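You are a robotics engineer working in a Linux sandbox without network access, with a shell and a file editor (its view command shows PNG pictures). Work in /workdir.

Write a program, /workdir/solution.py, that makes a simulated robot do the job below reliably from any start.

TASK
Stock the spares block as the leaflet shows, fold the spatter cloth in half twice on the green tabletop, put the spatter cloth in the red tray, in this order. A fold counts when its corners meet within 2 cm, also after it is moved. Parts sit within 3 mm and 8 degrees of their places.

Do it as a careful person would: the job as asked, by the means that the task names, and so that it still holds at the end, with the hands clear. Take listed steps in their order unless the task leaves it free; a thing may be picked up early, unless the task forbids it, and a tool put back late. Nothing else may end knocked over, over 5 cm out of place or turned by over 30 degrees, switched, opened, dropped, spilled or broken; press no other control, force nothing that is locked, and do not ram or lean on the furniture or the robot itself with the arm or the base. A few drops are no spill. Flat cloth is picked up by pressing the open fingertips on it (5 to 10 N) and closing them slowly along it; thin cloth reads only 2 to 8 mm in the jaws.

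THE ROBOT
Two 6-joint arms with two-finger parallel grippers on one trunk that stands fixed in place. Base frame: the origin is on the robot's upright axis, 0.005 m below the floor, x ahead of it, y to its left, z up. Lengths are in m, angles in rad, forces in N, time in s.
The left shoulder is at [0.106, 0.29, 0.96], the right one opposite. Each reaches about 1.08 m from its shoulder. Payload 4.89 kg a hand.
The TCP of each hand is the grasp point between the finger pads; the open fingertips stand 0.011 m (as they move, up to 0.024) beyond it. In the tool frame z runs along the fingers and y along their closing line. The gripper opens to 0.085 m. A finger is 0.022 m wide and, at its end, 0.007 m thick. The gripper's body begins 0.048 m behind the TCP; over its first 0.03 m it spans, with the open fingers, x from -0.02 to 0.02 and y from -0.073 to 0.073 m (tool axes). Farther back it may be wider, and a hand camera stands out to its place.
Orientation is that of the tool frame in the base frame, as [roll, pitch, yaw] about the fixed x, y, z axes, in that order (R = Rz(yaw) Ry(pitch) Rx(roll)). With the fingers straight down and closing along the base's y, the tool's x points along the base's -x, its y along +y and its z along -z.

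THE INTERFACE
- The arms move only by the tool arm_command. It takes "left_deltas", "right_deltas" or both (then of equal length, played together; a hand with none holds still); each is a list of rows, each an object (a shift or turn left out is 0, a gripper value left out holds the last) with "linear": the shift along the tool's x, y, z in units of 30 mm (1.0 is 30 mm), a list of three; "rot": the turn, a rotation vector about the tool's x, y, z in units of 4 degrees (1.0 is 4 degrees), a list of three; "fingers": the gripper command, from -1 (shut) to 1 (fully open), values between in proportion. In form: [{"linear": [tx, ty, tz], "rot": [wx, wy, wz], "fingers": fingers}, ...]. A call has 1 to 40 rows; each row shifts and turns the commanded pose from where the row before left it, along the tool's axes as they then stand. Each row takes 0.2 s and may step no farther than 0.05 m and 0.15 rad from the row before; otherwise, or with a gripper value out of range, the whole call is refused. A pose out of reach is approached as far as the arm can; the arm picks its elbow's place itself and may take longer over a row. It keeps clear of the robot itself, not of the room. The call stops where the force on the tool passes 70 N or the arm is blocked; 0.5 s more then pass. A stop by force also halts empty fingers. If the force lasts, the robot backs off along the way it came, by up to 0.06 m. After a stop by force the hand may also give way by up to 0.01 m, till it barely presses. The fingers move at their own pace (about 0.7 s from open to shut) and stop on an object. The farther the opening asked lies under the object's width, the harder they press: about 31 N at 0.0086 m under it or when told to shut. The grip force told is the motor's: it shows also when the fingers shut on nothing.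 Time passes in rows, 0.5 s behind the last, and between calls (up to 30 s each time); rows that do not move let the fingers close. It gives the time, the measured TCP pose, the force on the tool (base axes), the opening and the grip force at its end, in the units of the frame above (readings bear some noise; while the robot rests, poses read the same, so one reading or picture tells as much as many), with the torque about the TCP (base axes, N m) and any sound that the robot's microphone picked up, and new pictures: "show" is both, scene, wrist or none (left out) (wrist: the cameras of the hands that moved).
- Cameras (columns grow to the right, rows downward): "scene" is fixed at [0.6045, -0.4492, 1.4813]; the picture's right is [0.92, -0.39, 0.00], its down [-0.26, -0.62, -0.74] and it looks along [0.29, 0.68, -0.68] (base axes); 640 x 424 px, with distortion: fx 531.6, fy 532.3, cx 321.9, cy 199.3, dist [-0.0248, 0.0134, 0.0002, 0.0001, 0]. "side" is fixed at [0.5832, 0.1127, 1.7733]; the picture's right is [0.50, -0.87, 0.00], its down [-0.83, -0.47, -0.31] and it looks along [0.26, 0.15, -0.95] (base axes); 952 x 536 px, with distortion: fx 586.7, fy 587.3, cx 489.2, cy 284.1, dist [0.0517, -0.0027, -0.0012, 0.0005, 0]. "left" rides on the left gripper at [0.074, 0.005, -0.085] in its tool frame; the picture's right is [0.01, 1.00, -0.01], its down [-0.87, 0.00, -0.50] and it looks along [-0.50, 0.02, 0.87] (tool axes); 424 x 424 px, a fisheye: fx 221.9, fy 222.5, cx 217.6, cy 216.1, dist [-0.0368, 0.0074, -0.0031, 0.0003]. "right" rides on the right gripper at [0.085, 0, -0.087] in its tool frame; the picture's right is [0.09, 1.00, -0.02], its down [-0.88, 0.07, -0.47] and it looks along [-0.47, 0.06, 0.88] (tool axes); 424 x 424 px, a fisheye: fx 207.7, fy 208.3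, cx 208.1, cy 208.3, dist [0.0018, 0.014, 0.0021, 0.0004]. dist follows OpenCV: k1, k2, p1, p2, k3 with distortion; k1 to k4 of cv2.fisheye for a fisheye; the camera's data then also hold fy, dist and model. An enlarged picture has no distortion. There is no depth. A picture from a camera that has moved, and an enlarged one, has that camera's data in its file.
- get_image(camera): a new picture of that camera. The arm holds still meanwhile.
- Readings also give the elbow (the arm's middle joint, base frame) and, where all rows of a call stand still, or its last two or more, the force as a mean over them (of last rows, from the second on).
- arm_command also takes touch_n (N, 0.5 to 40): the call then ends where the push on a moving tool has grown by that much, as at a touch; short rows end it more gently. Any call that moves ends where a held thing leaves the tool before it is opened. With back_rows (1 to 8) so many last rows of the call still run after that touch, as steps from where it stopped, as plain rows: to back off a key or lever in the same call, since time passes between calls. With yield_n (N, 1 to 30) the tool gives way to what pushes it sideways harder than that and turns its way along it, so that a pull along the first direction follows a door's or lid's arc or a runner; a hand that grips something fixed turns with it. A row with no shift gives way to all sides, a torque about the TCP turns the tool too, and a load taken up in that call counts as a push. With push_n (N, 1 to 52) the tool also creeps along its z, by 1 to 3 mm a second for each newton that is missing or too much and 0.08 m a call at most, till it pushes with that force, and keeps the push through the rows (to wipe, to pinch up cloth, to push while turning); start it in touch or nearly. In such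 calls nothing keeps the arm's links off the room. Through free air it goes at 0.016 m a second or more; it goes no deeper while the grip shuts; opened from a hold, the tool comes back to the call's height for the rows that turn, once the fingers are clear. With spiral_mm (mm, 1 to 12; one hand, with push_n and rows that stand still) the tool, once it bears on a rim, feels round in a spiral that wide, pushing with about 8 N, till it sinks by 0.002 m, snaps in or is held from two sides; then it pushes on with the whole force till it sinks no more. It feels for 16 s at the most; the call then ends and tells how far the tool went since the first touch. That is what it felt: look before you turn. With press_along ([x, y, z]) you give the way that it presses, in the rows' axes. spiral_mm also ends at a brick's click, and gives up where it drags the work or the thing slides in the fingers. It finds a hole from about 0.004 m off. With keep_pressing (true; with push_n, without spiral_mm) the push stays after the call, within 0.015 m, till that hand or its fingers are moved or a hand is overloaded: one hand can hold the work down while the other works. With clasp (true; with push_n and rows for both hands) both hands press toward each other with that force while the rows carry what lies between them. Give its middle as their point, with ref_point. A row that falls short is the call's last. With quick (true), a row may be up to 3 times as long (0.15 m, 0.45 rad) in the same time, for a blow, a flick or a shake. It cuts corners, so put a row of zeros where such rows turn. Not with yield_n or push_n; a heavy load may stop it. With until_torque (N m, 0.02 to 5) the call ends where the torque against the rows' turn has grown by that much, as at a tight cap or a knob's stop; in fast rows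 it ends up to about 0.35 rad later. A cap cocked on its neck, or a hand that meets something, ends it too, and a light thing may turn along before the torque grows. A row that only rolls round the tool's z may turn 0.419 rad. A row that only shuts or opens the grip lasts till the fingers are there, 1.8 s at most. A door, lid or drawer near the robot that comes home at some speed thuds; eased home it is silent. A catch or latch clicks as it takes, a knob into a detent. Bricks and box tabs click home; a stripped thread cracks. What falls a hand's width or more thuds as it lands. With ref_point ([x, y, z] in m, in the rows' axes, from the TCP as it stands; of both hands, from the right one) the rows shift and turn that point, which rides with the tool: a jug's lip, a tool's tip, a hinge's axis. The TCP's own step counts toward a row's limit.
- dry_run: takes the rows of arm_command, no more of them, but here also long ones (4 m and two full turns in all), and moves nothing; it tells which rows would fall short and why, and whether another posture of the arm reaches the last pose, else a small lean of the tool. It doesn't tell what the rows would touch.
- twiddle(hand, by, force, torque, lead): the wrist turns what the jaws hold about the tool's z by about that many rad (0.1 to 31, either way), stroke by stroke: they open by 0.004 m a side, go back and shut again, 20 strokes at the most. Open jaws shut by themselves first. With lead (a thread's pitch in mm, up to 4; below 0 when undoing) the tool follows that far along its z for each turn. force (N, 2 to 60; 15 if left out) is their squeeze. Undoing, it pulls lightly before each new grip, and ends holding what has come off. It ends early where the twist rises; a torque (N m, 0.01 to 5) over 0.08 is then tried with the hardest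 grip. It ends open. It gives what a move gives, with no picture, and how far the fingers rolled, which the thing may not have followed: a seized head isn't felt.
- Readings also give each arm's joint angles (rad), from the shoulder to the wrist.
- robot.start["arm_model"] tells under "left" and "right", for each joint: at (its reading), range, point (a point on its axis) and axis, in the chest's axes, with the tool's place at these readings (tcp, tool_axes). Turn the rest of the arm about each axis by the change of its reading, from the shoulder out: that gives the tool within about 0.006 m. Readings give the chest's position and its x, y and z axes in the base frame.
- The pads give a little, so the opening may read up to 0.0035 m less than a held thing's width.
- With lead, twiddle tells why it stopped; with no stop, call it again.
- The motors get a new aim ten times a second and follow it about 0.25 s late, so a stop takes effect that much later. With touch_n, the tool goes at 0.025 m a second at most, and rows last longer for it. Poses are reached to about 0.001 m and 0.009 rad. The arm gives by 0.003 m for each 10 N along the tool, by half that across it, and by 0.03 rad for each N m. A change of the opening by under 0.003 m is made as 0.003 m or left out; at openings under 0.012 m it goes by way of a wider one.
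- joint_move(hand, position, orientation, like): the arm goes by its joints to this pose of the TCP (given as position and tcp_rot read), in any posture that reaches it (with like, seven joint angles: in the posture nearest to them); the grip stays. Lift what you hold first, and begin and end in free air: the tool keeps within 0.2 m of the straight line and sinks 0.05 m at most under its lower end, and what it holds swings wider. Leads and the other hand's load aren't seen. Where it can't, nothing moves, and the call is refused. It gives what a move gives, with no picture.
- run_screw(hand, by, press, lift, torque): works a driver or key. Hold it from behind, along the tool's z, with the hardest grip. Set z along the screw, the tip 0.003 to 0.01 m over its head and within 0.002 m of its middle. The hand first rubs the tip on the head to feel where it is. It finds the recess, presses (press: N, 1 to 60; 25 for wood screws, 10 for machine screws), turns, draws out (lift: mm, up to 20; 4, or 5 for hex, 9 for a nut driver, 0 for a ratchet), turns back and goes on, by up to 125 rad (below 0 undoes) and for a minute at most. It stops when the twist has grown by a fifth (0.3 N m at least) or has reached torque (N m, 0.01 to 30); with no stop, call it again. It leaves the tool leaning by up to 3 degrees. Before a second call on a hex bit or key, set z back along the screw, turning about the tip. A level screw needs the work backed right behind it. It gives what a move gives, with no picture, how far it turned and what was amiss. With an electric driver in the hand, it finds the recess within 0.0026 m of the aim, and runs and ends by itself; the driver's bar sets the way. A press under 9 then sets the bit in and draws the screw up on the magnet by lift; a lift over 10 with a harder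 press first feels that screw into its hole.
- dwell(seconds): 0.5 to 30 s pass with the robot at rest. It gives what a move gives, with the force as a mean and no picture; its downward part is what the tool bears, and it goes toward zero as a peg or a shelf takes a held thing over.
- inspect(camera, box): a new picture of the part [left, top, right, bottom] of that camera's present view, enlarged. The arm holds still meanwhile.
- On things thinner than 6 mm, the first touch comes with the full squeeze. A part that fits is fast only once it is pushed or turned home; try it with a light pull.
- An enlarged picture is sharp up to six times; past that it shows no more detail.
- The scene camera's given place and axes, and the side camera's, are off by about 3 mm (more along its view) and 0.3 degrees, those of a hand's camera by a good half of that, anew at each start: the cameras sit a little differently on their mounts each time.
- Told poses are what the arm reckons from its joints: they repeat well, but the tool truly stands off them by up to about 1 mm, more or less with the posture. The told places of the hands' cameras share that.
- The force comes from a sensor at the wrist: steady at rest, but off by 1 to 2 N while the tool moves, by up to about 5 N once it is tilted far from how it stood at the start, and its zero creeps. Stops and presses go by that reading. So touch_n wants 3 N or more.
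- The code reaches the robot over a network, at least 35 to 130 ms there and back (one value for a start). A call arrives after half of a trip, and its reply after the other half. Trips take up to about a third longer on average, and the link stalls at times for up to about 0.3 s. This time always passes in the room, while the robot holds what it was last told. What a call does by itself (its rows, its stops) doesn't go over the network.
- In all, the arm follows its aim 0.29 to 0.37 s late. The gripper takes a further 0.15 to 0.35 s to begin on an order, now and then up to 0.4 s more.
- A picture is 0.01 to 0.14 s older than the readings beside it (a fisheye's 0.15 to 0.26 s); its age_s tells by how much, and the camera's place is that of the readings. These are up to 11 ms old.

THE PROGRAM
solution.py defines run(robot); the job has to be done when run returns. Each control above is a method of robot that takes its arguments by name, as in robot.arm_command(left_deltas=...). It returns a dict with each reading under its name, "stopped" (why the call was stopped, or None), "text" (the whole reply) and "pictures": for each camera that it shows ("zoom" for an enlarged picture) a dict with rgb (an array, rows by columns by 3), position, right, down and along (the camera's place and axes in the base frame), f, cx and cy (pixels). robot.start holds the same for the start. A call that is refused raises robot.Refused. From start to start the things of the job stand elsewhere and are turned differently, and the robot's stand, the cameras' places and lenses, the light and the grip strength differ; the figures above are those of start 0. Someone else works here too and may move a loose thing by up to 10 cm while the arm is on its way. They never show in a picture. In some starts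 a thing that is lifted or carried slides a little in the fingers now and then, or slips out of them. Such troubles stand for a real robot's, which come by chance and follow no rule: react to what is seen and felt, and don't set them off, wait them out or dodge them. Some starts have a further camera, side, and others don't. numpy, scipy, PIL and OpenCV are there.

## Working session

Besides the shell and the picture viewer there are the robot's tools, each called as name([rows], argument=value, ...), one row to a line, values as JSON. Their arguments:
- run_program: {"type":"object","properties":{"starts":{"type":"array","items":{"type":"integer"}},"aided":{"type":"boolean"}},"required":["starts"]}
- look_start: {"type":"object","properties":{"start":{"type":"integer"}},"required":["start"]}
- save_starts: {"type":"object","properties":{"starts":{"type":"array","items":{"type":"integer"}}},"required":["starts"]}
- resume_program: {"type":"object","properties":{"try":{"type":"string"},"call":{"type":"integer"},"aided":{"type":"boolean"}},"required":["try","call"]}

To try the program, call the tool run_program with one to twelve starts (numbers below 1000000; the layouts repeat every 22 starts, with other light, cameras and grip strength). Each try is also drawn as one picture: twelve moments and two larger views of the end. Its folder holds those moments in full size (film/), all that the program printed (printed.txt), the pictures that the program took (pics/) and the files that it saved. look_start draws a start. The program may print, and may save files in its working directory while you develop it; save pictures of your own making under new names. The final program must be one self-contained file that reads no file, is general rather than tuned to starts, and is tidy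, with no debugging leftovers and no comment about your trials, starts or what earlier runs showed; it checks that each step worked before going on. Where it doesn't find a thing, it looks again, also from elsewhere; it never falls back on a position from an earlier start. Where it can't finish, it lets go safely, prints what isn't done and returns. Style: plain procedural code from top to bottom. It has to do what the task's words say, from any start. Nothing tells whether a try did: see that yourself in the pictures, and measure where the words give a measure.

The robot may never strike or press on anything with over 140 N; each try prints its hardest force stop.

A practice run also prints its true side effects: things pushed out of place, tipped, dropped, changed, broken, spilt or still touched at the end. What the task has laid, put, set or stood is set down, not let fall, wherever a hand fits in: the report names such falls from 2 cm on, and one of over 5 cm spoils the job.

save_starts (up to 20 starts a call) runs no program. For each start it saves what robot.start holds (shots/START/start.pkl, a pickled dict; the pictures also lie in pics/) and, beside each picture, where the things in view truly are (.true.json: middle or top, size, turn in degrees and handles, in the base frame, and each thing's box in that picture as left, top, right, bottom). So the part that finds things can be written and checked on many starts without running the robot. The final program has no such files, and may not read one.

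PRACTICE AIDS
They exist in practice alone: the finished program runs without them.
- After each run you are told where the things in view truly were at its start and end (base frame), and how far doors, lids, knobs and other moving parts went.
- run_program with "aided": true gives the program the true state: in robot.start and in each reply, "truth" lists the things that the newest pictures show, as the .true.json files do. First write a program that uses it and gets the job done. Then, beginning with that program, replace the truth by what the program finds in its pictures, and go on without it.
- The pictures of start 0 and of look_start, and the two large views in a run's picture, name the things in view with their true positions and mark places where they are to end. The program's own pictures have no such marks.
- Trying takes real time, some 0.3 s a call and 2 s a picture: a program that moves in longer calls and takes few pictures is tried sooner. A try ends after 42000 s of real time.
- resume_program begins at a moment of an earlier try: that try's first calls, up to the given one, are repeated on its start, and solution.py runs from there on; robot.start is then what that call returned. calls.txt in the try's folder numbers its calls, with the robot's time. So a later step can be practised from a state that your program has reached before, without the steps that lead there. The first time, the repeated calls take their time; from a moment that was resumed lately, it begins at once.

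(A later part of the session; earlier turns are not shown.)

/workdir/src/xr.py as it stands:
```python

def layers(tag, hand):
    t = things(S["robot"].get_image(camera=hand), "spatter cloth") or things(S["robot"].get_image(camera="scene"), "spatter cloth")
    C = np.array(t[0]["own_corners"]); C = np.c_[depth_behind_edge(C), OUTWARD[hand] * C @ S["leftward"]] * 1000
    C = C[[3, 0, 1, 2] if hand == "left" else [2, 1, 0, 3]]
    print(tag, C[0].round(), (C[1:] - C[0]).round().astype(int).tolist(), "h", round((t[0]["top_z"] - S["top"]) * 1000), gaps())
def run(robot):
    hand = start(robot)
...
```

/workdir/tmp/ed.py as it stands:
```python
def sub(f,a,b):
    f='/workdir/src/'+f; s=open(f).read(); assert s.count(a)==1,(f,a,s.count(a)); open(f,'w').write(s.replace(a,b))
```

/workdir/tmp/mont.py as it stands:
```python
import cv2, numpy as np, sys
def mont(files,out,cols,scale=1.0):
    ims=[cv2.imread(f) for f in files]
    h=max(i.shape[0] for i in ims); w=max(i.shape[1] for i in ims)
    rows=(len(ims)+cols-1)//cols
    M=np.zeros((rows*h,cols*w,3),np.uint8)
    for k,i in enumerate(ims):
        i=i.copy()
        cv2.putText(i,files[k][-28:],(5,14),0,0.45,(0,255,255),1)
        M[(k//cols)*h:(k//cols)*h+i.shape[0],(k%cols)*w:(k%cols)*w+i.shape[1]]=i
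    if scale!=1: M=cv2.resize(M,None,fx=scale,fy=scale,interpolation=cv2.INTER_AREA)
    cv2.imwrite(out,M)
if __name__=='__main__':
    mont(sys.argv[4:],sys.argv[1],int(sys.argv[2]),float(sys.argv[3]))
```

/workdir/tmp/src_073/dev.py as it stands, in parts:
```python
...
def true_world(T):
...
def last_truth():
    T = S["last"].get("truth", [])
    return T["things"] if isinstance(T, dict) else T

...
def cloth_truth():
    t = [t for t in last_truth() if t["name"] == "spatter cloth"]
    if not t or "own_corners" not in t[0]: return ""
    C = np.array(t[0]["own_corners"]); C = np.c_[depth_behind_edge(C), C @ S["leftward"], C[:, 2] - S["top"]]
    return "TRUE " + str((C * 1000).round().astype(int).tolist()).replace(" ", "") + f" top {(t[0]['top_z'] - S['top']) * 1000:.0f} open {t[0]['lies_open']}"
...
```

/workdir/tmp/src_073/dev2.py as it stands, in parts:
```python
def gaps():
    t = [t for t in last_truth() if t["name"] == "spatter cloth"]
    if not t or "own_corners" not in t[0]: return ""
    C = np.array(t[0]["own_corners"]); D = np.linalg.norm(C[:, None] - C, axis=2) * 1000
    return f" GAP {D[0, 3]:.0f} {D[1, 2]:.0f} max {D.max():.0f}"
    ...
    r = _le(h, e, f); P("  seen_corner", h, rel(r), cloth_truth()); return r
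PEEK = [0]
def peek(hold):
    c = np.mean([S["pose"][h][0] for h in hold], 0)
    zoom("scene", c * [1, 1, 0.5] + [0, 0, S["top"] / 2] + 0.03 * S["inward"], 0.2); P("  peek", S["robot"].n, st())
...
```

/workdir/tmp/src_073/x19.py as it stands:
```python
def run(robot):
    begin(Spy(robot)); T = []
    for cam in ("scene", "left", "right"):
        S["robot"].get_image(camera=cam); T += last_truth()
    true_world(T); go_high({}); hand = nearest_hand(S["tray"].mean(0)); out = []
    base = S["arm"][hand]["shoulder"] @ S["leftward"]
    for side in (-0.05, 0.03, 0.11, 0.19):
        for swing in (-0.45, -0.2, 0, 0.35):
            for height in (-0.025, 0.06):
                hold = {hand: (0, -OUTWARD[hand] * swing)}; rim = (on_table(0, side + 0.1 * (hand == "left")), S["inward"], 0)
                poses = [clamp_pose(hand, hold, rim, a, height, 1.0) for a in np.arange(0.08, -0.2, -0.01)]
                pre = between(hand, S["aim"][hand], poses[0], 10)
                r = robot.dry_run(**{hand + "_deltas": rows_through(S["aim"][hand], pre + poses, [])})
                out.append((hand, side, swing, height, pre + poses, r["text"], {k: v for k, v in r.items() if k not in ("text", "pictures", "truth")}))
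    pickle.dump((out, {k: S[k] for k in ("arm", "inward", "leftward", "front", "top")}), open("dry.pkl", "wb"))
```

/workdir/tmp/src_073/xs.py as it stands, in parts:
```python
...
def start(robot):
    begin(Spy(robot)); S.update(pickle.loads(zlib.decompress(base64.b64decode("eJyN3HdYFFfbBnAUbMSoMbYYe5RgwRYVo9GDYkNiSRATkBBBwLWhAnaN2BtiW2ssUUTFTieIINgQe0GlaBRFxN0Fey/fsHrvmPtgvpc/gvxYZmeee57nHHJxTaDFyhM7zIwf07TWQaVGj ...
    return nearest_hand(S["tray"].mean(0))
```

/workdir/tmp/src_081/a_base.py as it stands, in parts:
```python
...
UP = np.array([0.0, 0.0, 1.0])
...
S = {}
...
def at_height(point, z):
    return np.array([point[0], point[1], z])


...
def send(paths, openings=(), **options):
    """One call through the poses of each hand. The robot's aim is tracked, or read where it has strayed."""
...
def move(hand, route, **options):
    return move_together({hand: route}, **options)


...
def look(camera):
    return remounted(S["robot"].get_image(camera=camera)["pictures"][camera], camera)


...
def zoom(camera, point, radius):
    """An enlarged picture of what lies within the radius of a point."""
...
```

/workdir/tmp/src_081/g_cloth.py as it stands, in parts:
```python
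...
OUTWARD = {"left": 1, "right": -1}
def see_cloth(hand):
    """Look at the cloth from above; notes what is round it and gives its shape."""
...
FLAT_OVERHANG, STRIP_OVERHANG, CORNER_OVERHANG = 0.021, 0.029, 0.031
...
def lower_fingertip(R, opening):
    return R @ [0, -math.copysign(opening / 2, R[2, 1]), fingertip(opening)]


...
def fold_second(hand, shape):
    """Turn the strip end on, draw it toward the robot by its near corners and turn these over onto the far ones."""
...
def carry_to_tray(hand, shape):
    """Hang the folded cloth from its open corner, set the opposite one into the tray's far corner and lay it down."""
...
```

resume_program(try="081_start221", call=222, aided=true)

```text
start 221: the program ran to its end; ended at 522 s after 25 calls; force stops 0; side effects: none; picture: runs/083_start221/film.png
truly, at the start (base frame, m): spares block middle [0.92, 0.102, 0.768], turned 63.0 degrees; gas nozzle middle [0.85, -0.041, 0.771], turned -51.0 degrees; contact tip middle [0.79, -0.091, 0.75], turned 45.0 degrees; gas nozzle middle [0.801, -0.019, 0.771], turned 28.0 degrees; contact tip middle [0.754, -0.118, 0.75], turned 52.0 degrees; gas nozzle middle [0.665, -0.146, 0.771], turned -169.0 degrees; contact tip middle [0.852, -0.124, 0.75], turned 57.0 degrees; gas nozzle middle [0.918, -0.035, 0.771], turned 39.0 degrees; contact tip middle [0.832, -0.169, 0.75], turned 55.0 degrees; spatter cloth middle [0.768, -0.36, 0.746], its own corners [[0.753, -0.158, 0.745], [0.565, -0.365, 0.746], [0.793, -0.55, 0.745], [0.955, -0.365, 0.745]], 97% lying open; green tabletop top [0.611, -0.715, 0.744], turned -129.0 degrees; red tray top [1.023, -0.207, 0.748], turned -134.0 degrees; black paint tin middle [0.797, 0.347, 0.805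], turned 136.0 degrees; blue work t-shirt middle [0.449, -0.623, 0.767], its own corners (two of the hem, then the upper outer ends) [[0.631, -0.516, 0.745], [0.484, -0.577, 0.745], [0.518, -0.722, 0.756], [0.587, -0.572, 0.76]], the middle of its top edge [0.359, -0.759, 0.785], 23% lying open
truly, at the end (base frame, m): spares block middle [0.92, 0.102, 0.768], turned 63.0 degrees; gas nozzle middle [0.93, 0.17, 0.795], turned 22.0 degrees; contact tip middle [0.968, 0.15, 0.779], turned 133.0 degrees; gas nozzle middle [0.891, 0.093, 0.795], turned 88.0 degrees; contact tip middle [0.929, 0.074, 0.779], turned 90.0 degrees; gas nozzle middle [0.872, 0.055, 0.795], turned -80.0 degrees; contact tip middle [0.949, 0.112, 0.779], turned 60.0 degrees; gas nozzle middle [0.911, 0.132, 0.795], turned 128.0 degrees; contact tip middle [0.909, 0.035, 0.779], turned 58.0 degrees; spatter cloth middle [0.651, -0.247, 0.751], its own corners [[0.665, -0.338, 0.748], [0.644, -0.339, 0.749], [0.648, -0.334, 0.747], [0.638, -0.337, 0.75]], 27% lying open; green tabletop top [0.611, -0.715, 0.744], turned -129.0 degrees; red tray top [1.023, -0.207, 0.748], turned -134.0 degrees; blue work t-shirt middle [0.449, -0.623, 0.767], its own corners (two of the hem, then the upper outer ends) [[0.631, -0.516, 0.745], [0.484, -0.577, 0.745], [0.518, -0.722, 0.756], [0.587, -0.572, 0.76]], the middle of its top edge [0.359, -0.759, 0.785], 23% lying open
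start [ 141. -149.] [[2, 5], [12, -6], [-6, 6]] h 28  GAP 21 5 max 21
(0.012, 0.012) [ 141. -149.] [[2, 5], [12, -6], [-5, 7]] h 28  GAP 21 6 max 21
(0.012, 0.05) [ 139. -148.] [[0, 6], [14, -6], [-5, 9]] h 27  GAP 25 7 max 25
(0.012, 0.09) [ 139. -148.] [[0, 6], [14, -6], [-9, 10]] h 28  GAP 28 7 max 28
(0.008, 0.012) [ 139. -148.] [[0, 6], [16, -8], [-6, 9]] h 28  GAP 27 7 max 27
```

```bash
cd /workdir
python - <<'EOF'
s = open('src/xr.py').read()
s = s[:s.index("def press(")] + '''def run(robot):
    hand = start(robot)
    layers("landed", hand)
    p, R = S["pose"][hand]; tip = p + lower_fingertip(R, 0)
    c = at_height(tip, S["top"] + 0.01) - 0.05 * S["inward"] + 0.03 * S["leftward"]
    zoom("scene", c, 0.11)
    def at(t, o): return t - lower_fingertip(R, o), R
    os_ = (0.014, 0.018, 0.022, 0.022)
    send({hand: [at(tip, o) for o in os_]}, os_); layers("open", hand); zoom("scene", c, 0.11)
    for k in (0.33, 0.66, 1):
        move(hand, [at(tip + k * (0.041 * S["inward"] + 0.026 * UP), 0.022)], step=0.01); layers(k, hand)
    zoom("scene", c, 0.11)
'''
open('src/xr.py', 'w').write(s)
EOF
./mk dev2 xr
```

```text
(no output)
```

resume_program(try="081_start221", call=218, aided=true)

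```text
start 221: the program ran to its end; ended at 484 s after 14 calls; force stops 0; side effects: none; picture: runs/084_start221/film.png
truly, at the start (base frame, m): spares block middle [0.92, 0.102, 0.768], turned 63.0 degrees; gas nozzle middle [0.85, -0.041, 0.771], turned -51.0 degrees; contact tip middle [0.79, -0.091, 0.75], turned 45.0 degrees; gas nozzle middle [0.801, -0.019, 0.771], turned 28.0 degrees; contact tip middle [0.754, -0.118, 0.75], turned 52.0 degrees; gas nozzle middle [0.665, -0.146, 0.771], turned -169.0 degrees; contact tip middle [0.852, -0.124, 0.75], turned 57.0 degrees; gas nozzle middle [0.918, -0.035, 0.771], turned 39.0 degrees; contact tip middle [0.832, -0.169, 0.75], turned 55.0 degrees; spatter cloth middle [0.768, -0.36, 0.746], its own corners [[0.753, -0.158, 0.745], [0.565, -0.365, 0.746], [0.793, -0.55, 0.745], [0.955, -0.365, 0.745]], 97% lying open; green tabletop top [0.611, -0.715, 0.744], turned -129.0 degrees; red tray top [1.023, -0.207, 0.748], turned -134.0 degrees; black paint tin middle [0.797, 0.347, 0.805], turned 136.0 degrees; blue work t-shirt middle [0.449, -0.623, 0.767], its own corners (two of the hem, then the upper outer ends) [[0.631, -0.516, 0.745], [0.484, -0.577, 0.745], [0.518, -0.722, 0.756], [0.587, -0.572, 0.76]], the middle of its top edge [0.359, -0.759, 0.785], 23% lying open
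truly, at the end (base frame, m): spares block middle [0.92, 0.102, 0.768], turned 63.0 degrees; gas nozzle middle [0.93, 0.17, 0.795], turned 22.0 degrees; contact tip middle [0.968, 0.15, 0.779], turned 133.0 degrees; gas nozzle middle [0.891, 0.093, 0.795], turned 88.0 degrees; contact tip middle [0.929, 0.074, 0.779], turned 90.0 degrees; gas nozzle middle [0.872, 0.055, 0.795], turned -80.0 degrees; contact tip middle [0.949, 0.112, 0.779], turned 60.0 degrees; gas nozzle middle [0.911, 0.132, 0.795], turned 128.0 degrees; contact tip middle [0.909, 0.035, 0.779], turned 58.0 degrees; spatter cloth middle [0.653, -0.248, 0.752], its own corners [[0.662, -0.339, 0.749], [0.649, -0.34, 0.749], [0.651, -0.335, 0.747], [0.642, -0.337, 0.752]], 26% lying open; green tabletop top [0.611, -0.715, 0.744], turned -129.0 degrees; red tray top [1.023, -0.207, 0.748], turned -134.0 degrees; blue work t-shirt middle [0.449, -0.623, 0.767], its own corners (two of the hem, then the upper outer ends) [[0.631, -0.516, 0.745], [0.484, -0.577, 0.745], [0.518, -0.722, 0.756], [0.587, -0.572, 0.76]], the middle of its top edge [0.359, -0.759, 0.785], 23% lying open; red tray middle [1.023, -0.207, 0.761], turned -134.0 degrees
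landed [ 142. -149.] [[2, 5], [2, -8], [-2, -2]] h 33  GAP 9 6 max 29
open [ 142. -149.] [[2, 5], [1, -8], [-9, 5]] h 32  GAP 19 6 max 30
0.33 [ 142. -149.] [[2, 5], [3, -10], [-9, 3]] h 35  GAP 20 6 max 34
0.66 [ 142. -149.] [[2, 5], [11, -4], [-6, 7]] h 28  GAP 20 6 max 20
1 [ 142. -149.] [[2, 5], [11, -4], [-6, 7]] h 28  GAP 20 6 max 20
```

```bash
cd /workdir && python tmp/mont.py tmp/m.png 3 0.8 runs/084_start221/pics/*zoom.png $(ls runs/084_start221/pics/*right.png | sed -n '1p;2p;5p')
```

```text
(no output)
```

View /workdir/tmp/m.png

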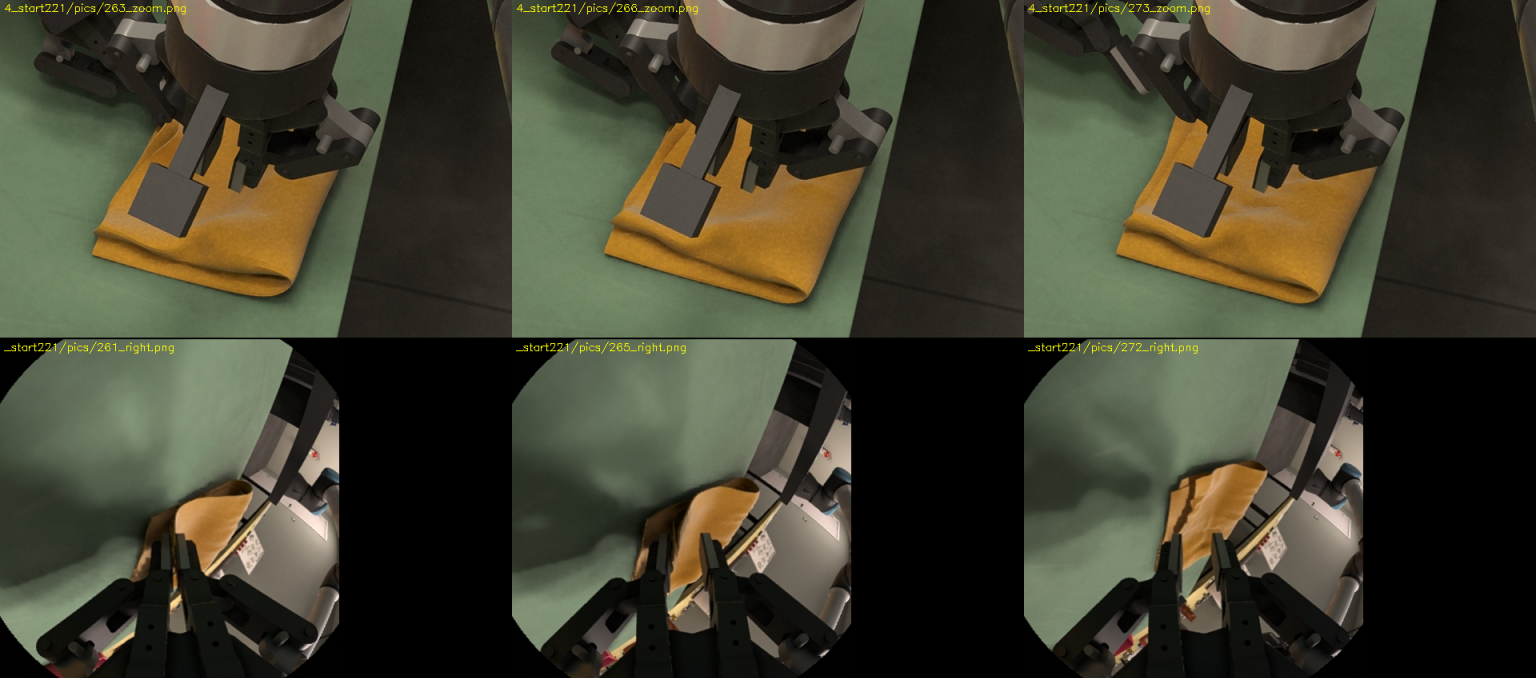

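```bash
cd /workdir
python - <<'EOF'
s = open('src/xr.py').read()
s = s[:s.index("def run(")] + '''WAY = [(14, -6, 0), (0, 0, 0)]
def run(robot):
    hand = start(robot)
    p, R = S["pose"][hand]; tip0 = p + lower_fingertip(R, 0)
    def at(t, o): return t - lower_fingertip(R, o), R
    for a, b, h in WAY:
        tip = tip0 + (a * S["inward"] + b * OUTWARD[hand] * S["leftward"] + h * UP) / 1000
        move(hand, [at(tip, 0)], step=0.006); layers((a, b, h), hand)
    os_ = (0.014, 0.018, 0.022, 0.022)
    send({hand: [at(tip, o) for o in os_]}, os_); layers("open", hand)
    move(hand, [at(tip + 0.041 * S["inward"] + 0.026 * UP, 0.022)], step=0.01); layers("off", hand)
'''
open('src/xr.py', 'w').write(s)
EOF
./mk dev2 xr
```

```text
(no output)
```

resume_program(try="081_start221", call=218, aided=true)

```text
start 221: the program crashed; ended at 478 s after 1 calls; force stops 0; side effects: kit cloth is still touched; picture: runs/085_start221/film.png
truly, at the start (base frame, m): spares block middle [0.92, 0.102, 0.768], turned 63.0 degrees; gas nozzle middle [0.85, -0.041, 0.771], turned -51.0 degrees; contact tip middle [0.79, -0.091, 0.75], turned 45.0 degrees; gas nozzle middle [0.801, -0.019, 0.771], turned 28.0 degrees; contact tip middle [0.754, -0.118, 0.75], turned 52.0 degrees; gas nozzle middle [0.665, -0.146, 0.771], turned -169.0 degrees; contact tip middle [0.852, -0.124, 0.75], turned 57.0 degrees; gas nozzle middle [0.918, -0.035, 0.771], turned 39.0 degrees; contact tip middle [0.832, -0.169, 0.75], turned 55.0 degrees; spatter cloth middle [0.768, -0.36, 0.746], its own corners [[0.753, -0.158, 0.745], [0.565, -0.365, 0.746], [0.793, -0.55, 0.745], [0.955, -0.365, 0.745]], 97% lying open; green tabletop top [0.611, -0.715, 0.744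], turned -129.0 degrees; red tray top [1.023, -0.207, 0.748], turned -134.0 degrees; black paint tin middle [0.797, 0.347, 0.805], turned 136.0 degrees; blue work t-shirt middle [0.449, -0.623, 0.767], its own corners (two of the hem, then the upper outer ends) [[0.631, -0.516, 0.745], [0.484, -0.577, 0.745], [0.518, -0.722, 0.756], [0.587, -0.572, 0.76]], the middle of its top edge [0.359, -0.759, 0.785], 23% lying open
truly, at the end (base frame, m): spares block middle [0.92, 0.102, 0.768], turned 63.0 degrees; gas nozzle middle [0.93, 0.17, 0.795], turned 22.0 degrees; contact tip middle [0.968, 0.15, 0.779], turned 133.0 degrees; gas nozzle middle [0.891, 0.093, 0.795], turned 88.0 degrees; contact tip middle [0.929, 0.074, 0.779], turned 90.0 degrees; gas nozzle middle [0.872, 0.055, 0.795], turned -80.0 degrees; contact tip middle [0.949, 0.112, 0.779], turned 60.0 degrees; gas nozzle middle [0.911, 0.132, 0.795], turned 128.0 degrees; contact tip middle [0.909, 0.035, 0.779], turned 58.0 degrees; spatter cloth middle [0.655, -0.25, 0.753], its own corners [[0.658, -0.33, 0.773], [0.649, -0.34, 0.748], [0.651, -0.335, 0.745], [0.651, -0.332, 0.768]], 24% lying open; red tray top [1.023, -0.207, 0.748], turned -134.0 degrees; blue work t-shirt middle [0.449, -0.623, 0.767], its own corners (two of the hem, then the upper outer ends) [[0.631, -0.516, 0.745], [0.484, -0.577, 0.745], [0.518, -0.722, 0.756], [0.587, -0.572, 0.76]], the middle of its top edge [0.359, -0.759, 0.785], 23% lying open; red tray middle [1.023, -0.207, 0.761], turned -134.0 degrees
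Traceback (most recent call last):
  File "solution.py", line 1967, in run
    hand = start(robot)
  File "solution.py", line 1956, in start
    S["robot"].get_image(camera="scene"); true_world(last_truth()); S["loose"] = []
                                          ~~~~~~~~~~^^^^^^^^^^^^^^
  File "solution.py", line 1856, in true_world
    t = g("green tabletop")[0]
        ~~~~~~~~~~~~~~~~~~~^^^
IndexError: list index out of range
```

```bash
cd /workdir/tmp && python - <<'EOF'
from ed import sub
sub('dev2.py', '''    S["robot"].get_image(camera="scene"); true_world(last_truth()); S["loose"] = []''', '''    T = []
    for cam in ("scene", "left", "right"):
        S["robot"].get_image(camera=cam); T += [t for t in last_truth() if t["name"] not in ("red tray", "green tabletop") or "top" in t]
    true_world(T + EXTRA); S["loose"] = []''')
sub('dev2.py', 'PEEK = [0]\n', 'PEEK = [0]\nEXTRA = []\n')
sub('xr.py', 'WAY = [', 'EXTRA.append({"name": "green tabletop", "top": [0.611, -0.715, 0.744], "yaw": -129.0})\nWAY = [')
EOF
cd .. && ./mk dev2 xr
```

```text
(no output)
```

resume_program(try="081_start221", call=218, aided=true)

```text
start 221: the program ran to its end; ended at 485 s after 11 calls; force stops 0; side effects: none; picture: runs/086_start221/film.png
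truly, at the start (base frame, m): spares block middle [0.92, 0.102, 0.768], turned 63.0 degrees; gas nozzle middle [0.85, -0.041, 0.771], turned -51.0 degrees; contact tip middle [0.79, -0.091, 0.75], turned 45.0 degrees; gas nozzle middle [0.801, -0.019, 0.771], turned 28.0 degrees; contact tip middle [0.754, -0.118, 0.75], turned 52.0 degrees; gas nozzle middle [0.665, -0.146, 0.771], turned -169.0 degrees; contact tip middle [0.852, -0.124, 0.75], turned 57.0 degrees; gas nozzle middle [0.918, -0.035, 0.771], turned 39.0 degrees; contact tip middle [0.832, -0.169, 0.75], turned 55.0 degrees; spatter cloth middle [0.768, -0.36, 0.746], its own corners [[0.753, -0.158, 0.745], [0.565, -0.365, 0.746], [0.793, -0.55, 0.745], [0.955, -0.365, 0.745]], 97% lying open; green tabletop top [0.611, -0.715, 0.744], turned -129.0 degrees; red tray top [1.023, -0.207, 0.748], turned -134.0 degrees; black paint tin middle [0.797, 0.347, 0.805], turned 136.0 degrees; blue work t-shirt middle [0.449, -0.623, 0.767], its own corners (two of the hem, then the upper outer ends) [[0.631, -0.516, 0.745], [0.484, -0.577, 0.745], [0.518, -0.722, 0.756], [0.587, -0.572, 0.76]], the middle of its top edge [0.359, -0.759, 0.785], 23% lying open
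truly, at the end (base frame, m): spares block middle [0.92, 0.102, 0.768], turned 63.0 degrees; gas nozzle middle [0.93, 0.17, 0.795], turned 22.0 degrees; contact tip middle [0.968, 0.15, 0.779], turned 133.0 degrees; gas nozzle middle [0.891, 0.093, 0.795], turned 88.0 degrees; contact tip middle [0.929, 0.074, 0.779], turned 90.0 degrees; gas nozzle middle [0.872, 0.055, 0.795], turned -80.0 degrees; contact tip middle [0.949, 0.112, 0.779], turned 60.0 degrees; gas nozzle middle [0.911, 0.132, 0.795], turned 128.0 degrees; contact tip middle [0.909, 0.035, 0.779], turned 58.0 degrees; spatter cloth middle [0.65, -0.248, 0.752], its own corners [[0.665, -0.338, 0.749], [0.652, -0.341, 0.749], [0.654, -0.336, 0.747], [0.645, -0.338, 0.752]], 26% lying open; green tabletop top [0.611, -0.715, 0.744], turned -129.0 degrees; red tray top [1.023, -0.207, 0.748], turned -134.0 degrees; blue work t-shirt middle [0.449, -0.623, 0.767], its own corners (two of the hem, then the upper outer ends) [[0.631, -0.516, 0.745], [0.484, -0.577, 0.745], [0.518, -0.722, 0.756], [0.587, -0.572, 0.76]], the middle of its top edge [0.359, -0.759, 0.785], 23% lying open; red tray middle [1.023, -0.207, 0.761], turned -134.0 degrees
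(14, -6, 0) [ 156. -158.] [[2, 6], [1, -5], [-3, 0]] h 31  GAP 8 7 max 28
(0, 0, 0) [ 145. -152.] [[2, 5], [-1, -6], [-4, 0]] h 31  GAP 8 6 max 29
open [ 144. -151.] [[2, 6], [-1, -7], [-10, 5]] h 33  GAP 17 7 max 31
off [ 145. -150.] [[2, 5], [10, -5], [-6, 7]] h 28  GAP 20 6 max 20
```

```bash
cd /workdir
cat > tmp/finals.py <<'EOF'
import numpy as np, math
F={192:([0.922,0.411],[[0.855,0.352,0.74],[0.856,0.353,0.741],[0.86,0.356,0.744],[0.856,0.355,0.738]]),
193:([0.97,0.337],[[0.887,0.298,0.746],[0.896,0.301,0.748],[0.899,0.303,0.75],[0.889,0.298,0.744]]),
195:([0.924,0.502],[[0.853,0.556,0.742],[0.857,0.555,0.744],[0.859,0.555,0.745],[0.854,0.552,0.74]]),
196:([0.996,-0.303],[[0.909,-0.279,0.754],[0.906,-0.281,0.753],[0.913,-0.281,0.75],[0.913,-0.28,0.758]]),
197:([0.952,-0.388],[[0.868,-0.41,0.741],[0.862,-0.414,0.74],[0.865,-0.412,0.737],[0.872,-0.405,0.744]]),
199:([1.011,-0.202],[[0.923,-0.215,0.753],[0.923,-0.215,0.751],[0.926,-0.213,0.749],[0.926,-0.214,0.754]]),
200:([0.959,-0.261],[[0.869,-0.267,0.742],[0.868,-0.255,0.741],[0.873,-0.26,0.738],[0.875,-0.265,0.743]]),
201:([0.99,0.313],[[0.901,0.291,0.755],[0.905,0.292,0.757],[0.911,0.287,0.759],[0.909,0.292,0.749]]),
214:([0.922,0.416],[[0.855,0.356,0.741],[0.857,0.359,0.742],[0.863,0.358,0.745],[0.859,0.357,0.738]]),
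215:([0.97,0.339],[[0.888,0.303,0.749],[0.892,0.301,0.75],[0.898,0.301,0.751],[0.894,0.304,0.744]]),
216:([0.994,0.332],[[0.946,0.408,0.753],[0.947,0.404,0.754],[0.949,0.4,0.756],[0.947,0.404,0.751]]),
217:([0.918,0.499],[[0.852,0.562,0.742],[0.852,0.556,0.744],[0.856,0.551,0.746],[0.856,0.56,0.74]]),
218:([0.994,-0.305],[[0.907,-0.281,0.753],[0.918,-0.277,0.751],[0.919,-0.281,0.75],[0.925,-0.282,0.762]]),
219:([0.949,-0.398],[[0.864,-0.413,0.74],[0.859,-0.411,0.738],[0.866,-0.41,0.737],[0.865,-0.411,0.743]]),
220:([0.973,0.358],[[0.898,0.306,0.754],[0.901,0.306,0.755],[0.909,0.306,0.757],[0.905,0.308,0.75]]),
221:([1.019,-0.201],[[0.932,-0.221,0.753],[0.928,-0.21,0.753],[0.932,-0.21,0.751],[0.931,-0.196,0.755]]),
222:([0.96,-0.259],[[0.874,-0.263,0.742],[0.868,-0.266,0.741],[0.873,-0.267,0.739],[0.877,-0.26,0.745]]),
223:([0.979,0.31],[[0.891,0.284,0.753],[0.898,0.281,0.754],[0.905,0.281,0.756],[0.895,0.287,0.749]]),
224:([0.981,0.293],[[0.945,0.375,0.744],[0.942,0.368,0.746],[0.945,0.369,0.748],[0.938,0.366,0.742]])}
for k,(m,c) in sorted(F.items(), key=lambda x: x[1][0][1] < 0):
    c=np.array(c); left=m[1]>0; d=c[:,:2].mean(0)-m; a=math.atan2(d[1],d[0]); s=1 if left else -1
    A=np.array([[math.cos(a-s*math.pi/4),math.sin(a-s*math.pi/4)],[math.cos(a+s*math.pi/4),math.sin(a+s*math.pi/4)]])
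    q=(c[:,:2]@A.T*1000)[[3,0,1,2] if left else [2,1,0,3]]
    print(k,'lr'[not left],f"L{k%22}",(q[1:]-q[0]).round().astype(int).tolist(),'2-3',(q[2]-q[3]).round(), round(np.linalg.norm(c[:,None]-c,axis=2).max()*1000))
EOF
python tmp/finals.py; python - <<'EOF'
import glob,re,numpy as np
for d in sorted(glob.glob('runs/06[89]_*')+glob.glob('runs/07[019]_*')):
    R=[np.array(eval(m)) for m in re.findall(r'see_cloth.*TRUE (\[\[.*\]\]) top',open(d+'/log.txt').read())]
    n=lambda C,i,j: round(np.linalg.norm((C[i]-C[j])[:2]))
    st=[C for C in R if n(C,0,3)<60 and n(C,0,1)>200]
    print(d[5:8],d[-3:],'lr'['see_cloth (right)' in open(d+'/log.txt').read()],n(R[0],0,1),n(R[0],2,3),[(n(C,0,1),n(C,2,3)) for C in st],end=' | ')
EOF
```

```text
192 l L16 [[1, 3], [0, 2], [-4, -1]] 2-3 [4. 3.] 8
193 l L17 [[2, 1], [-6, -5], [-8, -8]] 2-3 [2. 3.] 14
195 l L19 [[4, 0], [3, -3], [2, -5]] 2-3 [0. 2.] 8
201 l L3 [[6, 5], [3, 2], [-4, 3]] 2-3 [ 8. -1.] 11
214 l L16 [[4, 1], [2, -2], [-4, -1]] 2-3 [ 6. -1.] 9
215 l L17 [[5, 3], [1, 3], [-5, 1]] 2-3 [6. 2.] 10
216 l L18 [[4, 2], [0, 0], [-3, -3]] 2-3 [3. 3.] 9
217 l L19 [[2, 4], [-4, 4], [-9, 0]] 2-3 [5. 4.] 12
220 l L0 [[7, 3], [4, 3], [-4, 1]] 2-3 [8. 1.] 11
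223 l L3 [[2, 4], [-5, 4], [-12, 1]] 2-3 [6. 3.] 15
224 l L4 [[11, -4], [3, -3], [5, -6]] 2-3 [-2.  3.] 12
196 r L20 [[6, 4], [2, 4], [-1, 1]] 2-3 [3. 3.] 9
197 r L21 [[3, 2], [-3, -2], [-10, -2]] 2-3 [6. 1.] 14
199 r L1 [[3, 1], [3, 1], [1, -1]] 2-3 [3. 2.] 5
200 r L2 [[0, 7], [8, -2], [2, -5]] 2-3 [6. 3.] 12
218 r L20 [[-1, 4], [11, 5], [-5, -4]] 2-3 [16.  9.] 20
219 r L21 [[5, 5], [4, 0], [1, 0]] 2-3 [ 2. -0.] 8
221 r L1 [[3, 3], [8, -7], [-10, 10]] 2-3 [ 19. -17.] 25
222 r L2 [[3, 4], [-4, 2], [-8, 2]] 2-3 [4. 0.] 12
068 135 l 278 245 [(272, 266), (274, 267)] | 068 136 l 279 241 [(268, 265), (273, 269)] | 068 138 l 279 245 [(273, 264), (274, 265)] | 068 154 l 278 244 [(271, 267), (274, 270)] | 069 133 r 280 245 [(270, 269), (273, 269)] | 069 134 r 276 245 [(263, 258), (271, 265)] | 069 137 r 279 245 [(273, 264), (276, 267)] | 069 139 l 280 245 [(273, 268), (275, 268)] | 069 140 l 280 244 [(268, 267), (272, 270)] | 069 143 l 278 244 [(269, 267), (273, 271)] | 069 144 r 279 248 [(271, 265), (271, 266)] | 069 145 l 278 243 [(274, 268), (275, 269)] | 069 147 r 279 247 [(267, 260), (273, 265)] | 069 148 l 279 244 [(274, 269), (274, 270)] | 070 137 r 279 244 [(272, 264), (276, 268)] | 070 141 r 279 246 [(263, 261), (269, 265)] | 070 142 r 279 246 [(271, 265), (273, 268)] | 070 144 r 279 248 [(271, 265), (273, 268)] | 070 149 l 278 242 [(273, 264), (274, 265)] | 070 150 l 278 244 [(274, 266), (276, 268)] | 070 151 l 279 245 [(272, 267), (277, 271)] | 070 152 r 278 245 [(263, 262), (269, 265)] | 071 137 r 279 245 [(272, 265), (275, 267)] | 071 141 r 279 245 [(262, 261), (272, 266)] | 071 142 r 279 246 [(270, 264), (274, 266)] | 071 149 l 278 242 [(272, 263), (275, 266)] | 079 183 l 279 246 [(272, 262), (276, 267)] | 079 184 l 279 245 [(266, 265), (274, 271)] | 
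```

```bash
cd /workdir && python - <<'EOF'
import cv2, numpy as np
ims=[]
for n,(x,y) in ((264,(212,130)),(275,(250,110)),(291,(215,150)),(303,(240,110)),(319,(245,120))):
    im=cv2.imread(f'runs/081_start218/pics/{n}_right.png'); r=110 if n==264 else 70
    ims.append(cv2.resize(np.clip(im[max(y-r,0):y+r,x-r:x+r]*1.6,0,255).astype(np.uint8),(320,320),interpolation=cv2.INTER_CUBIC))
cv2.imwrite('tmp/m.png',np.hstack(ims))
EOF
```

```text
(no output)
```

View /workdir/tmp/m.png

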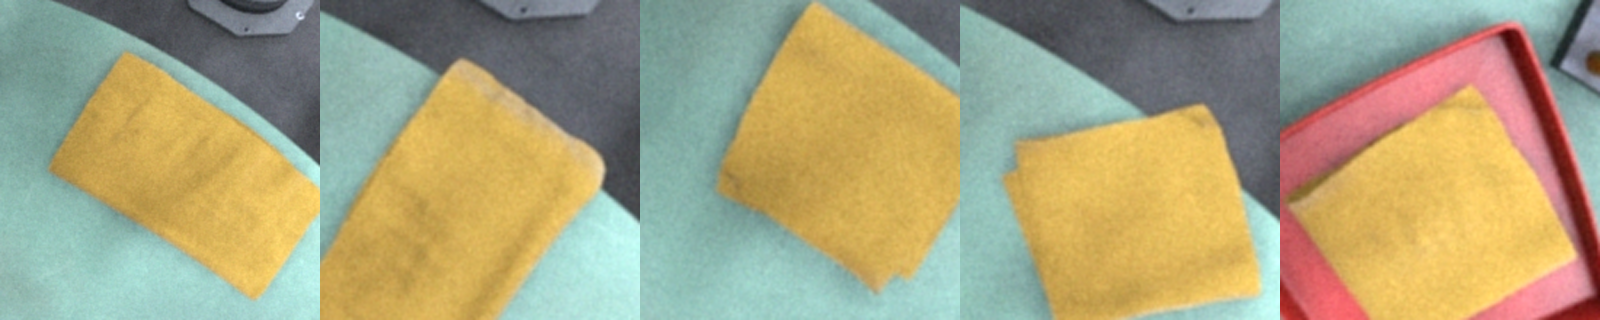

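```bash
cd /workdir
python - <<'EOF'
s = open('src/xr.py').read()
s = s[:s.index("EXTRA.append")] + '''EXTRA.append({"name": "green tabletop", "top": [0.538, -0.833, 0.745], "yaw": -132.0})
def run(robot):
    hand = start(robot)
    look(hand); print(cloth_truth())
    S["flat"], S["open"] = 0.285, -S["leftward"]
    global turn_to_edge, work_fingers
    tte, wf = turn_to_edge, work_fingers
    def close(tag):
        p, R = S["pose"][hand]
        zoom(hand, p + 0.02 * R[:, 2] + 0.01 * R[:, 0], 0.045); print(tag, cloth_truth()[:-10], gaps())
    def work_fingers(hold, edge, path):
        if hand not in hold: return wf(hold, edge, path)
        if len(path) in (12, 4): close("before")
        wf(hold, edge, path)
        if len(path) != 4: close(len(path))
    shape = see_cloth(hand)
    turn_to_edge = lambda *a: shape
    fold_second(hand, shape)
    turn_to_edge = tte
    shape = see_cloth(hand); print("folded", cloth_truth(), gaps())
    carry_to_tray(hand, shape); see_cloth(hand); print("end", cloth_truth(), gaps())
'''
open('src/xr.py', 'w').write(s)
EOF
./mk dev2 xr
```

```text
(no output)
```

resume_program(try="081_start218", call=235, aided=true)

```text
start 218: the program ran to its end; ended at 620 s after 54 calls; force stops 0; side effects: none; picture: runs/087_start218/film.png
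truly, at the start (base frame, m): spares block middle [0.898, -0.146, 0.767], turned -116.0 degrees; gas nozzle middle [0.838, -0.044, 0.769], turned -120.0 degrees; contact tip middle [0.76, -0.191, 0.75], turned 43.0 degrees; gas nozzle middle [0.816, -0.138, 0.769], turned -116.0 degrees; contact tip middle [0.744, -0.296, 0.75], turned 49.0 degrees; gas nozzle middle [0.736, -0.144, 0.769], turned 33.0 degrees; contact tip middle [0.82, -0.242, 0.75], turned 49.0 degrees; gas nozzle middle [0.999, -0.095, 0.769], turned 75.0 degrees; contact tip middle [0.743, -0.239, 0.75], turned 36.0 degrees; spatter cloth middle [0.676, -0.446, 0.746], its own corners [[0.66, -0.245, 0.746], [0.473, -0.451, 0.747], [0.701, -0.636, 0.746], [0.863, -0.451, 0.746]], 96% lying open; green tabletop top [0.538, -0.833, 0.745], turned -132.0 degrees; red tray top [1.004, -0.313, 0.749], turned -156.0 degrees; water bottle middle [0.847, 0.201, 0.881], turned 61.0 degrees; blue work t-shirt middle [0.382, -0.733, 0.767], its own corners (two of the hem, then the upper outer ends) [[0.57, -0.636, 0.746], [0.419, -0.688, 0.746], [0.445, -0.835, 0.757], [0.523, -0.69, 0.761]], the middle of its top edge [0.284, -0.862, 0.786], 23% lying open
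truly, at the end (base frame, m): spares block middle [0.898, -0.146, 0.767], turned -116.0 degrees; gas nozzle middle [0.907, -0.172, 0.791], turned -76.0 degrees; contact tip middle [0.889, -0.121, 0.777], turned 90.0 degrees; gas nozzle middle [0.924, -0.137, 0.791], turned -172.0 degrees; contact tip middle [0.855, -0.19, 0.777], turned 105.0 degrees; gas nozzle middle [0.889, -0.207, 0.791], turned 66.0 degrees; contact tip middle [0.906, -0.086, 0.777], turned 46.0 degrees; gas nozzle middle [0.941, -0.103, 0.791], turned 121.0 degrees; contact tip middle [0.871, -0.155, 0.777], turned 90.0 degrees; spatter cloth middle [0.993, -0.307, 0.752], its own corners [[0.913, -0.275, 0.753], [0.917, -0.266, 0.752], [0.918, -0.272, 0.75], [0.926, -0.28, 0.762]], 25% lying open; green tabletop top [0.538, -0.833, 0.745], turned -132.0 degrees; red tray top [1.004, -0.313, 0.749], turned -156.0 degrees; red tray middle [1.004, -0.313, 0.763], turned -156.0 degrees; spares block leaflet middle [1.131, -0.543, 0.876], turned -135.0 degrees; short steel tube middle [1.067, 0.017, 0.805], turned -130.0 degrees
TRUE [[-20,101,-15],[244,93,3],[241,102,1],[-21,112,-22]] top 10 open 0.49
before TRUE [[-28,102,-2],[244,93,3],[241,102,1],[-13,113,-16]] top 10  GAP 23 9 max 272
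12 TRUE [[-22,102,23],[244,93,3],[241,102,1],[-12,112,-1]] top 2  GAP 28 9 max 267
9 TRUE [[-28,101,19],[219,82,3],[219,91,1],[-12,119,4]] top 19  GAP 28 9 max 248
before TRUE [[153,108,31],[152,100,3],[151,108,1],[137,121,20]] top 31  GAP 23 9 max 31
folded TRUE [[163,104,3],[152,100,3],[151,108,1],[149,117,16]] top 21 open 0.25  GAP 23 9 max 23
before TRUE [[-32,158,-2],[-30,170,-2],[-23,164,-3],[-16,161,14]] top 21  GAP 23 9 max 23
12 TRUE [[-30,158,13],[-29,169,11],[-22,163,7],[-14,160,18]] top 21  GAP 17 10 max 19
9 TRUE [[-30,159,24],[-30,169,22],[-24,164,17],[-19,160,18]] top 24  GAP 13 9 max 16
before TRUE [[284,414,47],[280,424,46],[283,419,39],[288,417,34]] top 47  GAP 14 9 max 16
end TRUE [[255,407,8],[252,416,7],[257,412,5],[268,412,17]] top 25 open 0.25  GAP 17 6 max 19
```

```bash
cd /workdir && python - <<'EOF'
import cv2, numpy as np, glob
fs=sorted(glob.glob('runs/087_start218/pics/*zoom.png'))[:4]
cv2.imwrite('tmp/m.png',np.hstack([cv2.resize(np.clip(cv2.imread(f)*1.5,0,255).astype(np.uint8),(350,350)) for f in fs]))
EOF
python - <<'EOF'
import glob,re,numpy as np
for d in sorted(glob.glob('runs/06[89]_*')+glob.glob('runs/07[019]_*')):
    T=open(d+'/log.txt').read(); r='see_cloth (right)' in T; L=T.splitlines()
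    i=[i for i,l in enumerate(L) if ' clamp ' in l and 'None' not in l][1]
    g=lambda l: np.array(eval(re.search(r'TRUE (\[\[.*\]\]) top',l).group(1)))
    a=g(next(l for l in L[i-1::-1] if 'see_cloth' in l)); b=g(L[i]); k=[0,3] if r else [1,2]
    print(d[5:8],d[-3:],'lr'[r],a[k][:,[0,2]].tolist(),b[k][:,[0,2]].tolist(),re.search(r'-> \(\((.*?)\)',L[i]).group(1)[-7:-2])
EOF
```

```text
Traceback (most recent call last):
  File "<stdin>", line 7, in <module>
AttributeError: 'NoneType' object has no attribute 'group'
```

View /workdir/tmp/m.png

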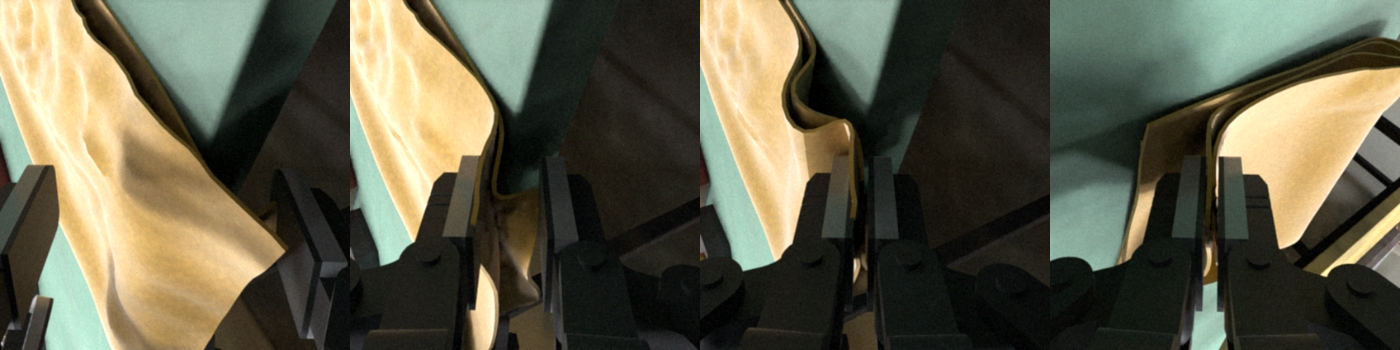

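```bash
cd /workdir
cat > tmp/v5.py <<'EOF'
import glob,re,sys,numpy as np
for d in sys.argv[1:]:
    T=open(d+'/log.txt').read(); r='see_cloth (right)' in T; L=[l for l in T.splitlines() if 'TRUE [[' in l]
    g=lambda l: np.array(eval(re.search(r'TRUE (\[\[.*\]\]) top',l).group(1)))
    f=lambda C,k: ' '.join(f"{C[j,0]},{C[j,2]}" for j in k)
    o=[]
    for n,i in enumerate([i for i,l in enumerate(L) if ' clamp ' in l and 'None' not in l][:2]):
        a=g(next(l for l in L[i-1::-1] if 'see_cloth' in l)); b=g(L[i]); k=[0,1] if n==0 else [0,3] if r else [1,2]
        o.append(f(a,k)+(' > '+f(b,k) if n else '')+' b'+str(round(1000*float(re.search(r'\),([0-9.]+)\) TRUE',L[i]).group(1)))))
    print(d[5:8],d[-3:],'lr'[r],' | '.join(o))
EOF
python tmp/v5.py runs/06[89]_* runs/07[019]_* | sort -k3,3 -s
```

```text
Traceback (most recent call last):
  File "/workdir/tmp/v5.py", line 9, in <module>
    o.append(f(a,k)+(' > '+f(b,k) if n else '')+' b'+str(round(1000*float(re.search(r'\),([0-9.]+)\) TRUE',L[i]).group(1)))))
                                                                          ^^^^^^^^^^^^^^^^^^^^^^^^^^^^^^^^^^^^^^^^^^^^
AttributeError: 'NoneType' object has no attribute 'group'
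```

```bash
cd /workdir && grep " clamp " runs/071_start141/log.txt | head -1 | cut -c1-90; sed -i "s/r'\\\\),(\[0-9.\]+)\\\\) TRUE'/r\"([0-9.]+)'.\\\\sTRUE\"/" tmp/v5.py; python tmp/v5.py runs/06[89]_* runs/07[019]_* | sort -k3,3 -s
```

```text
186 clamp [-16, 186] -> ('(0.1091,-0.1500)', '0.0118') TRUE [[-18,322,16],[-22,48,12],[265
068 135 l -19,-6 -20,-4 b18 | -22,3 -19,1 > -22,18 -19,13 b15
068 136 l -15,-9 -18,-6 b14 | -19,2 -21,-1 > -17,15 -19,13 b11
068 138 l -20,-1 -20,-1 b18 | -20,5 -17,3 > -21,20 -18,16 b17
068 154 l -19,-4 -20,-3 b18 | -19,4 -20,2 > -18,14 -18,12 b16
069 139 l -21,-6 -22,-5 b18 | -20,3 -21,2 > -18,14 -19,13 b16
069 140 l -17,-6 -18,-4 b13 | -20,2 -22,0 > -19,15 -20,14 b15
069 143 l -18,-4 -20,-3 b16 | -18,4 -21,2 > -18,14 -20,13 b15
069 145 l -20,-7 -21,-4 b18 | -18,4 -19,2 > -18,16 -19,14 b12
069 148 l -18,-4 -22,-4 b18 | -18,4 -21,4 > -17,14 -18,12 b15
070 149 l -19,1 -23,-2 b19 | -18,6 -17,4 > -20,18 -18,16 b15
070 150 l -19,-3 -19,-2 b18 | -20,4 -18,2 > -21,17 -17,12 b16
070 151 l -16,-4 -19,-4 b15 | -19,4 -22,1 > -19,16 -20,15 b14
071 149 l -20,0 -20,0 b17 | -18,6 -15,4 > -19,17 -16,13 b15
079 183 l -19,3 -19,-1 b17 | -21,5 -17,3 > -19,16 -16,12 b16
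079 184 l -16,-6 -20,-5 b16 | -22,2 -24,-1 > -21,19 -22,18 b13
069 133 r -22,-6 -22,-5 b18 | -25,-4 -27,-7 > -25,21 -24,18 b18
069 134 r -16,-10 -18,-8 b11 | -24,-9 -21,-10 > -24,19 -21,14 b15
069 137 r -19,-2 -20,-2 b13 | -23,4 -20,0 > -22,15 -19,11 b16
069 144 r -16,-1 -21,-1 b17 | -18,3 -19,1 > -18,17 -19,15 b14
069 147 r -19,3 -21,-2 b12 | -26,2 -27,-3 > -26,14 -26,13 b18
070 137 r -18,-1 -20,-2 b13 | -25,4 -25,0 > -22,15 -22,13 b18
070 141 r -17,-8 -21,-7 b12 | -25,-14 -23,-16 > -26,22 -19,14 b15
070 142 r -19,-2 -20,-2 b17 | -22,4 -22,0 > -25,21 -21,17 b17
070 144 r -20,-2 -18,-1 b18 | -25,-1 -25,-4 > -25,21 -24,19 b19
070 152 r -16,-9 -20,-8 b12 | -24,-14 -24,-16 > -30,24 -22,17 b14
071 137 r -19,-2 -20,-2 b14 | -22,5 -20,0 > -21,17 -18,15 b18
071 141 r -17,-8 -20,-6 b12 | -24,-9 -23,-12 > -25,21 -23,17 b13
071 142 r -20,-2 -19,-2 b18 | -21,4 -18,1 > -25,20 -19,16 b17
```

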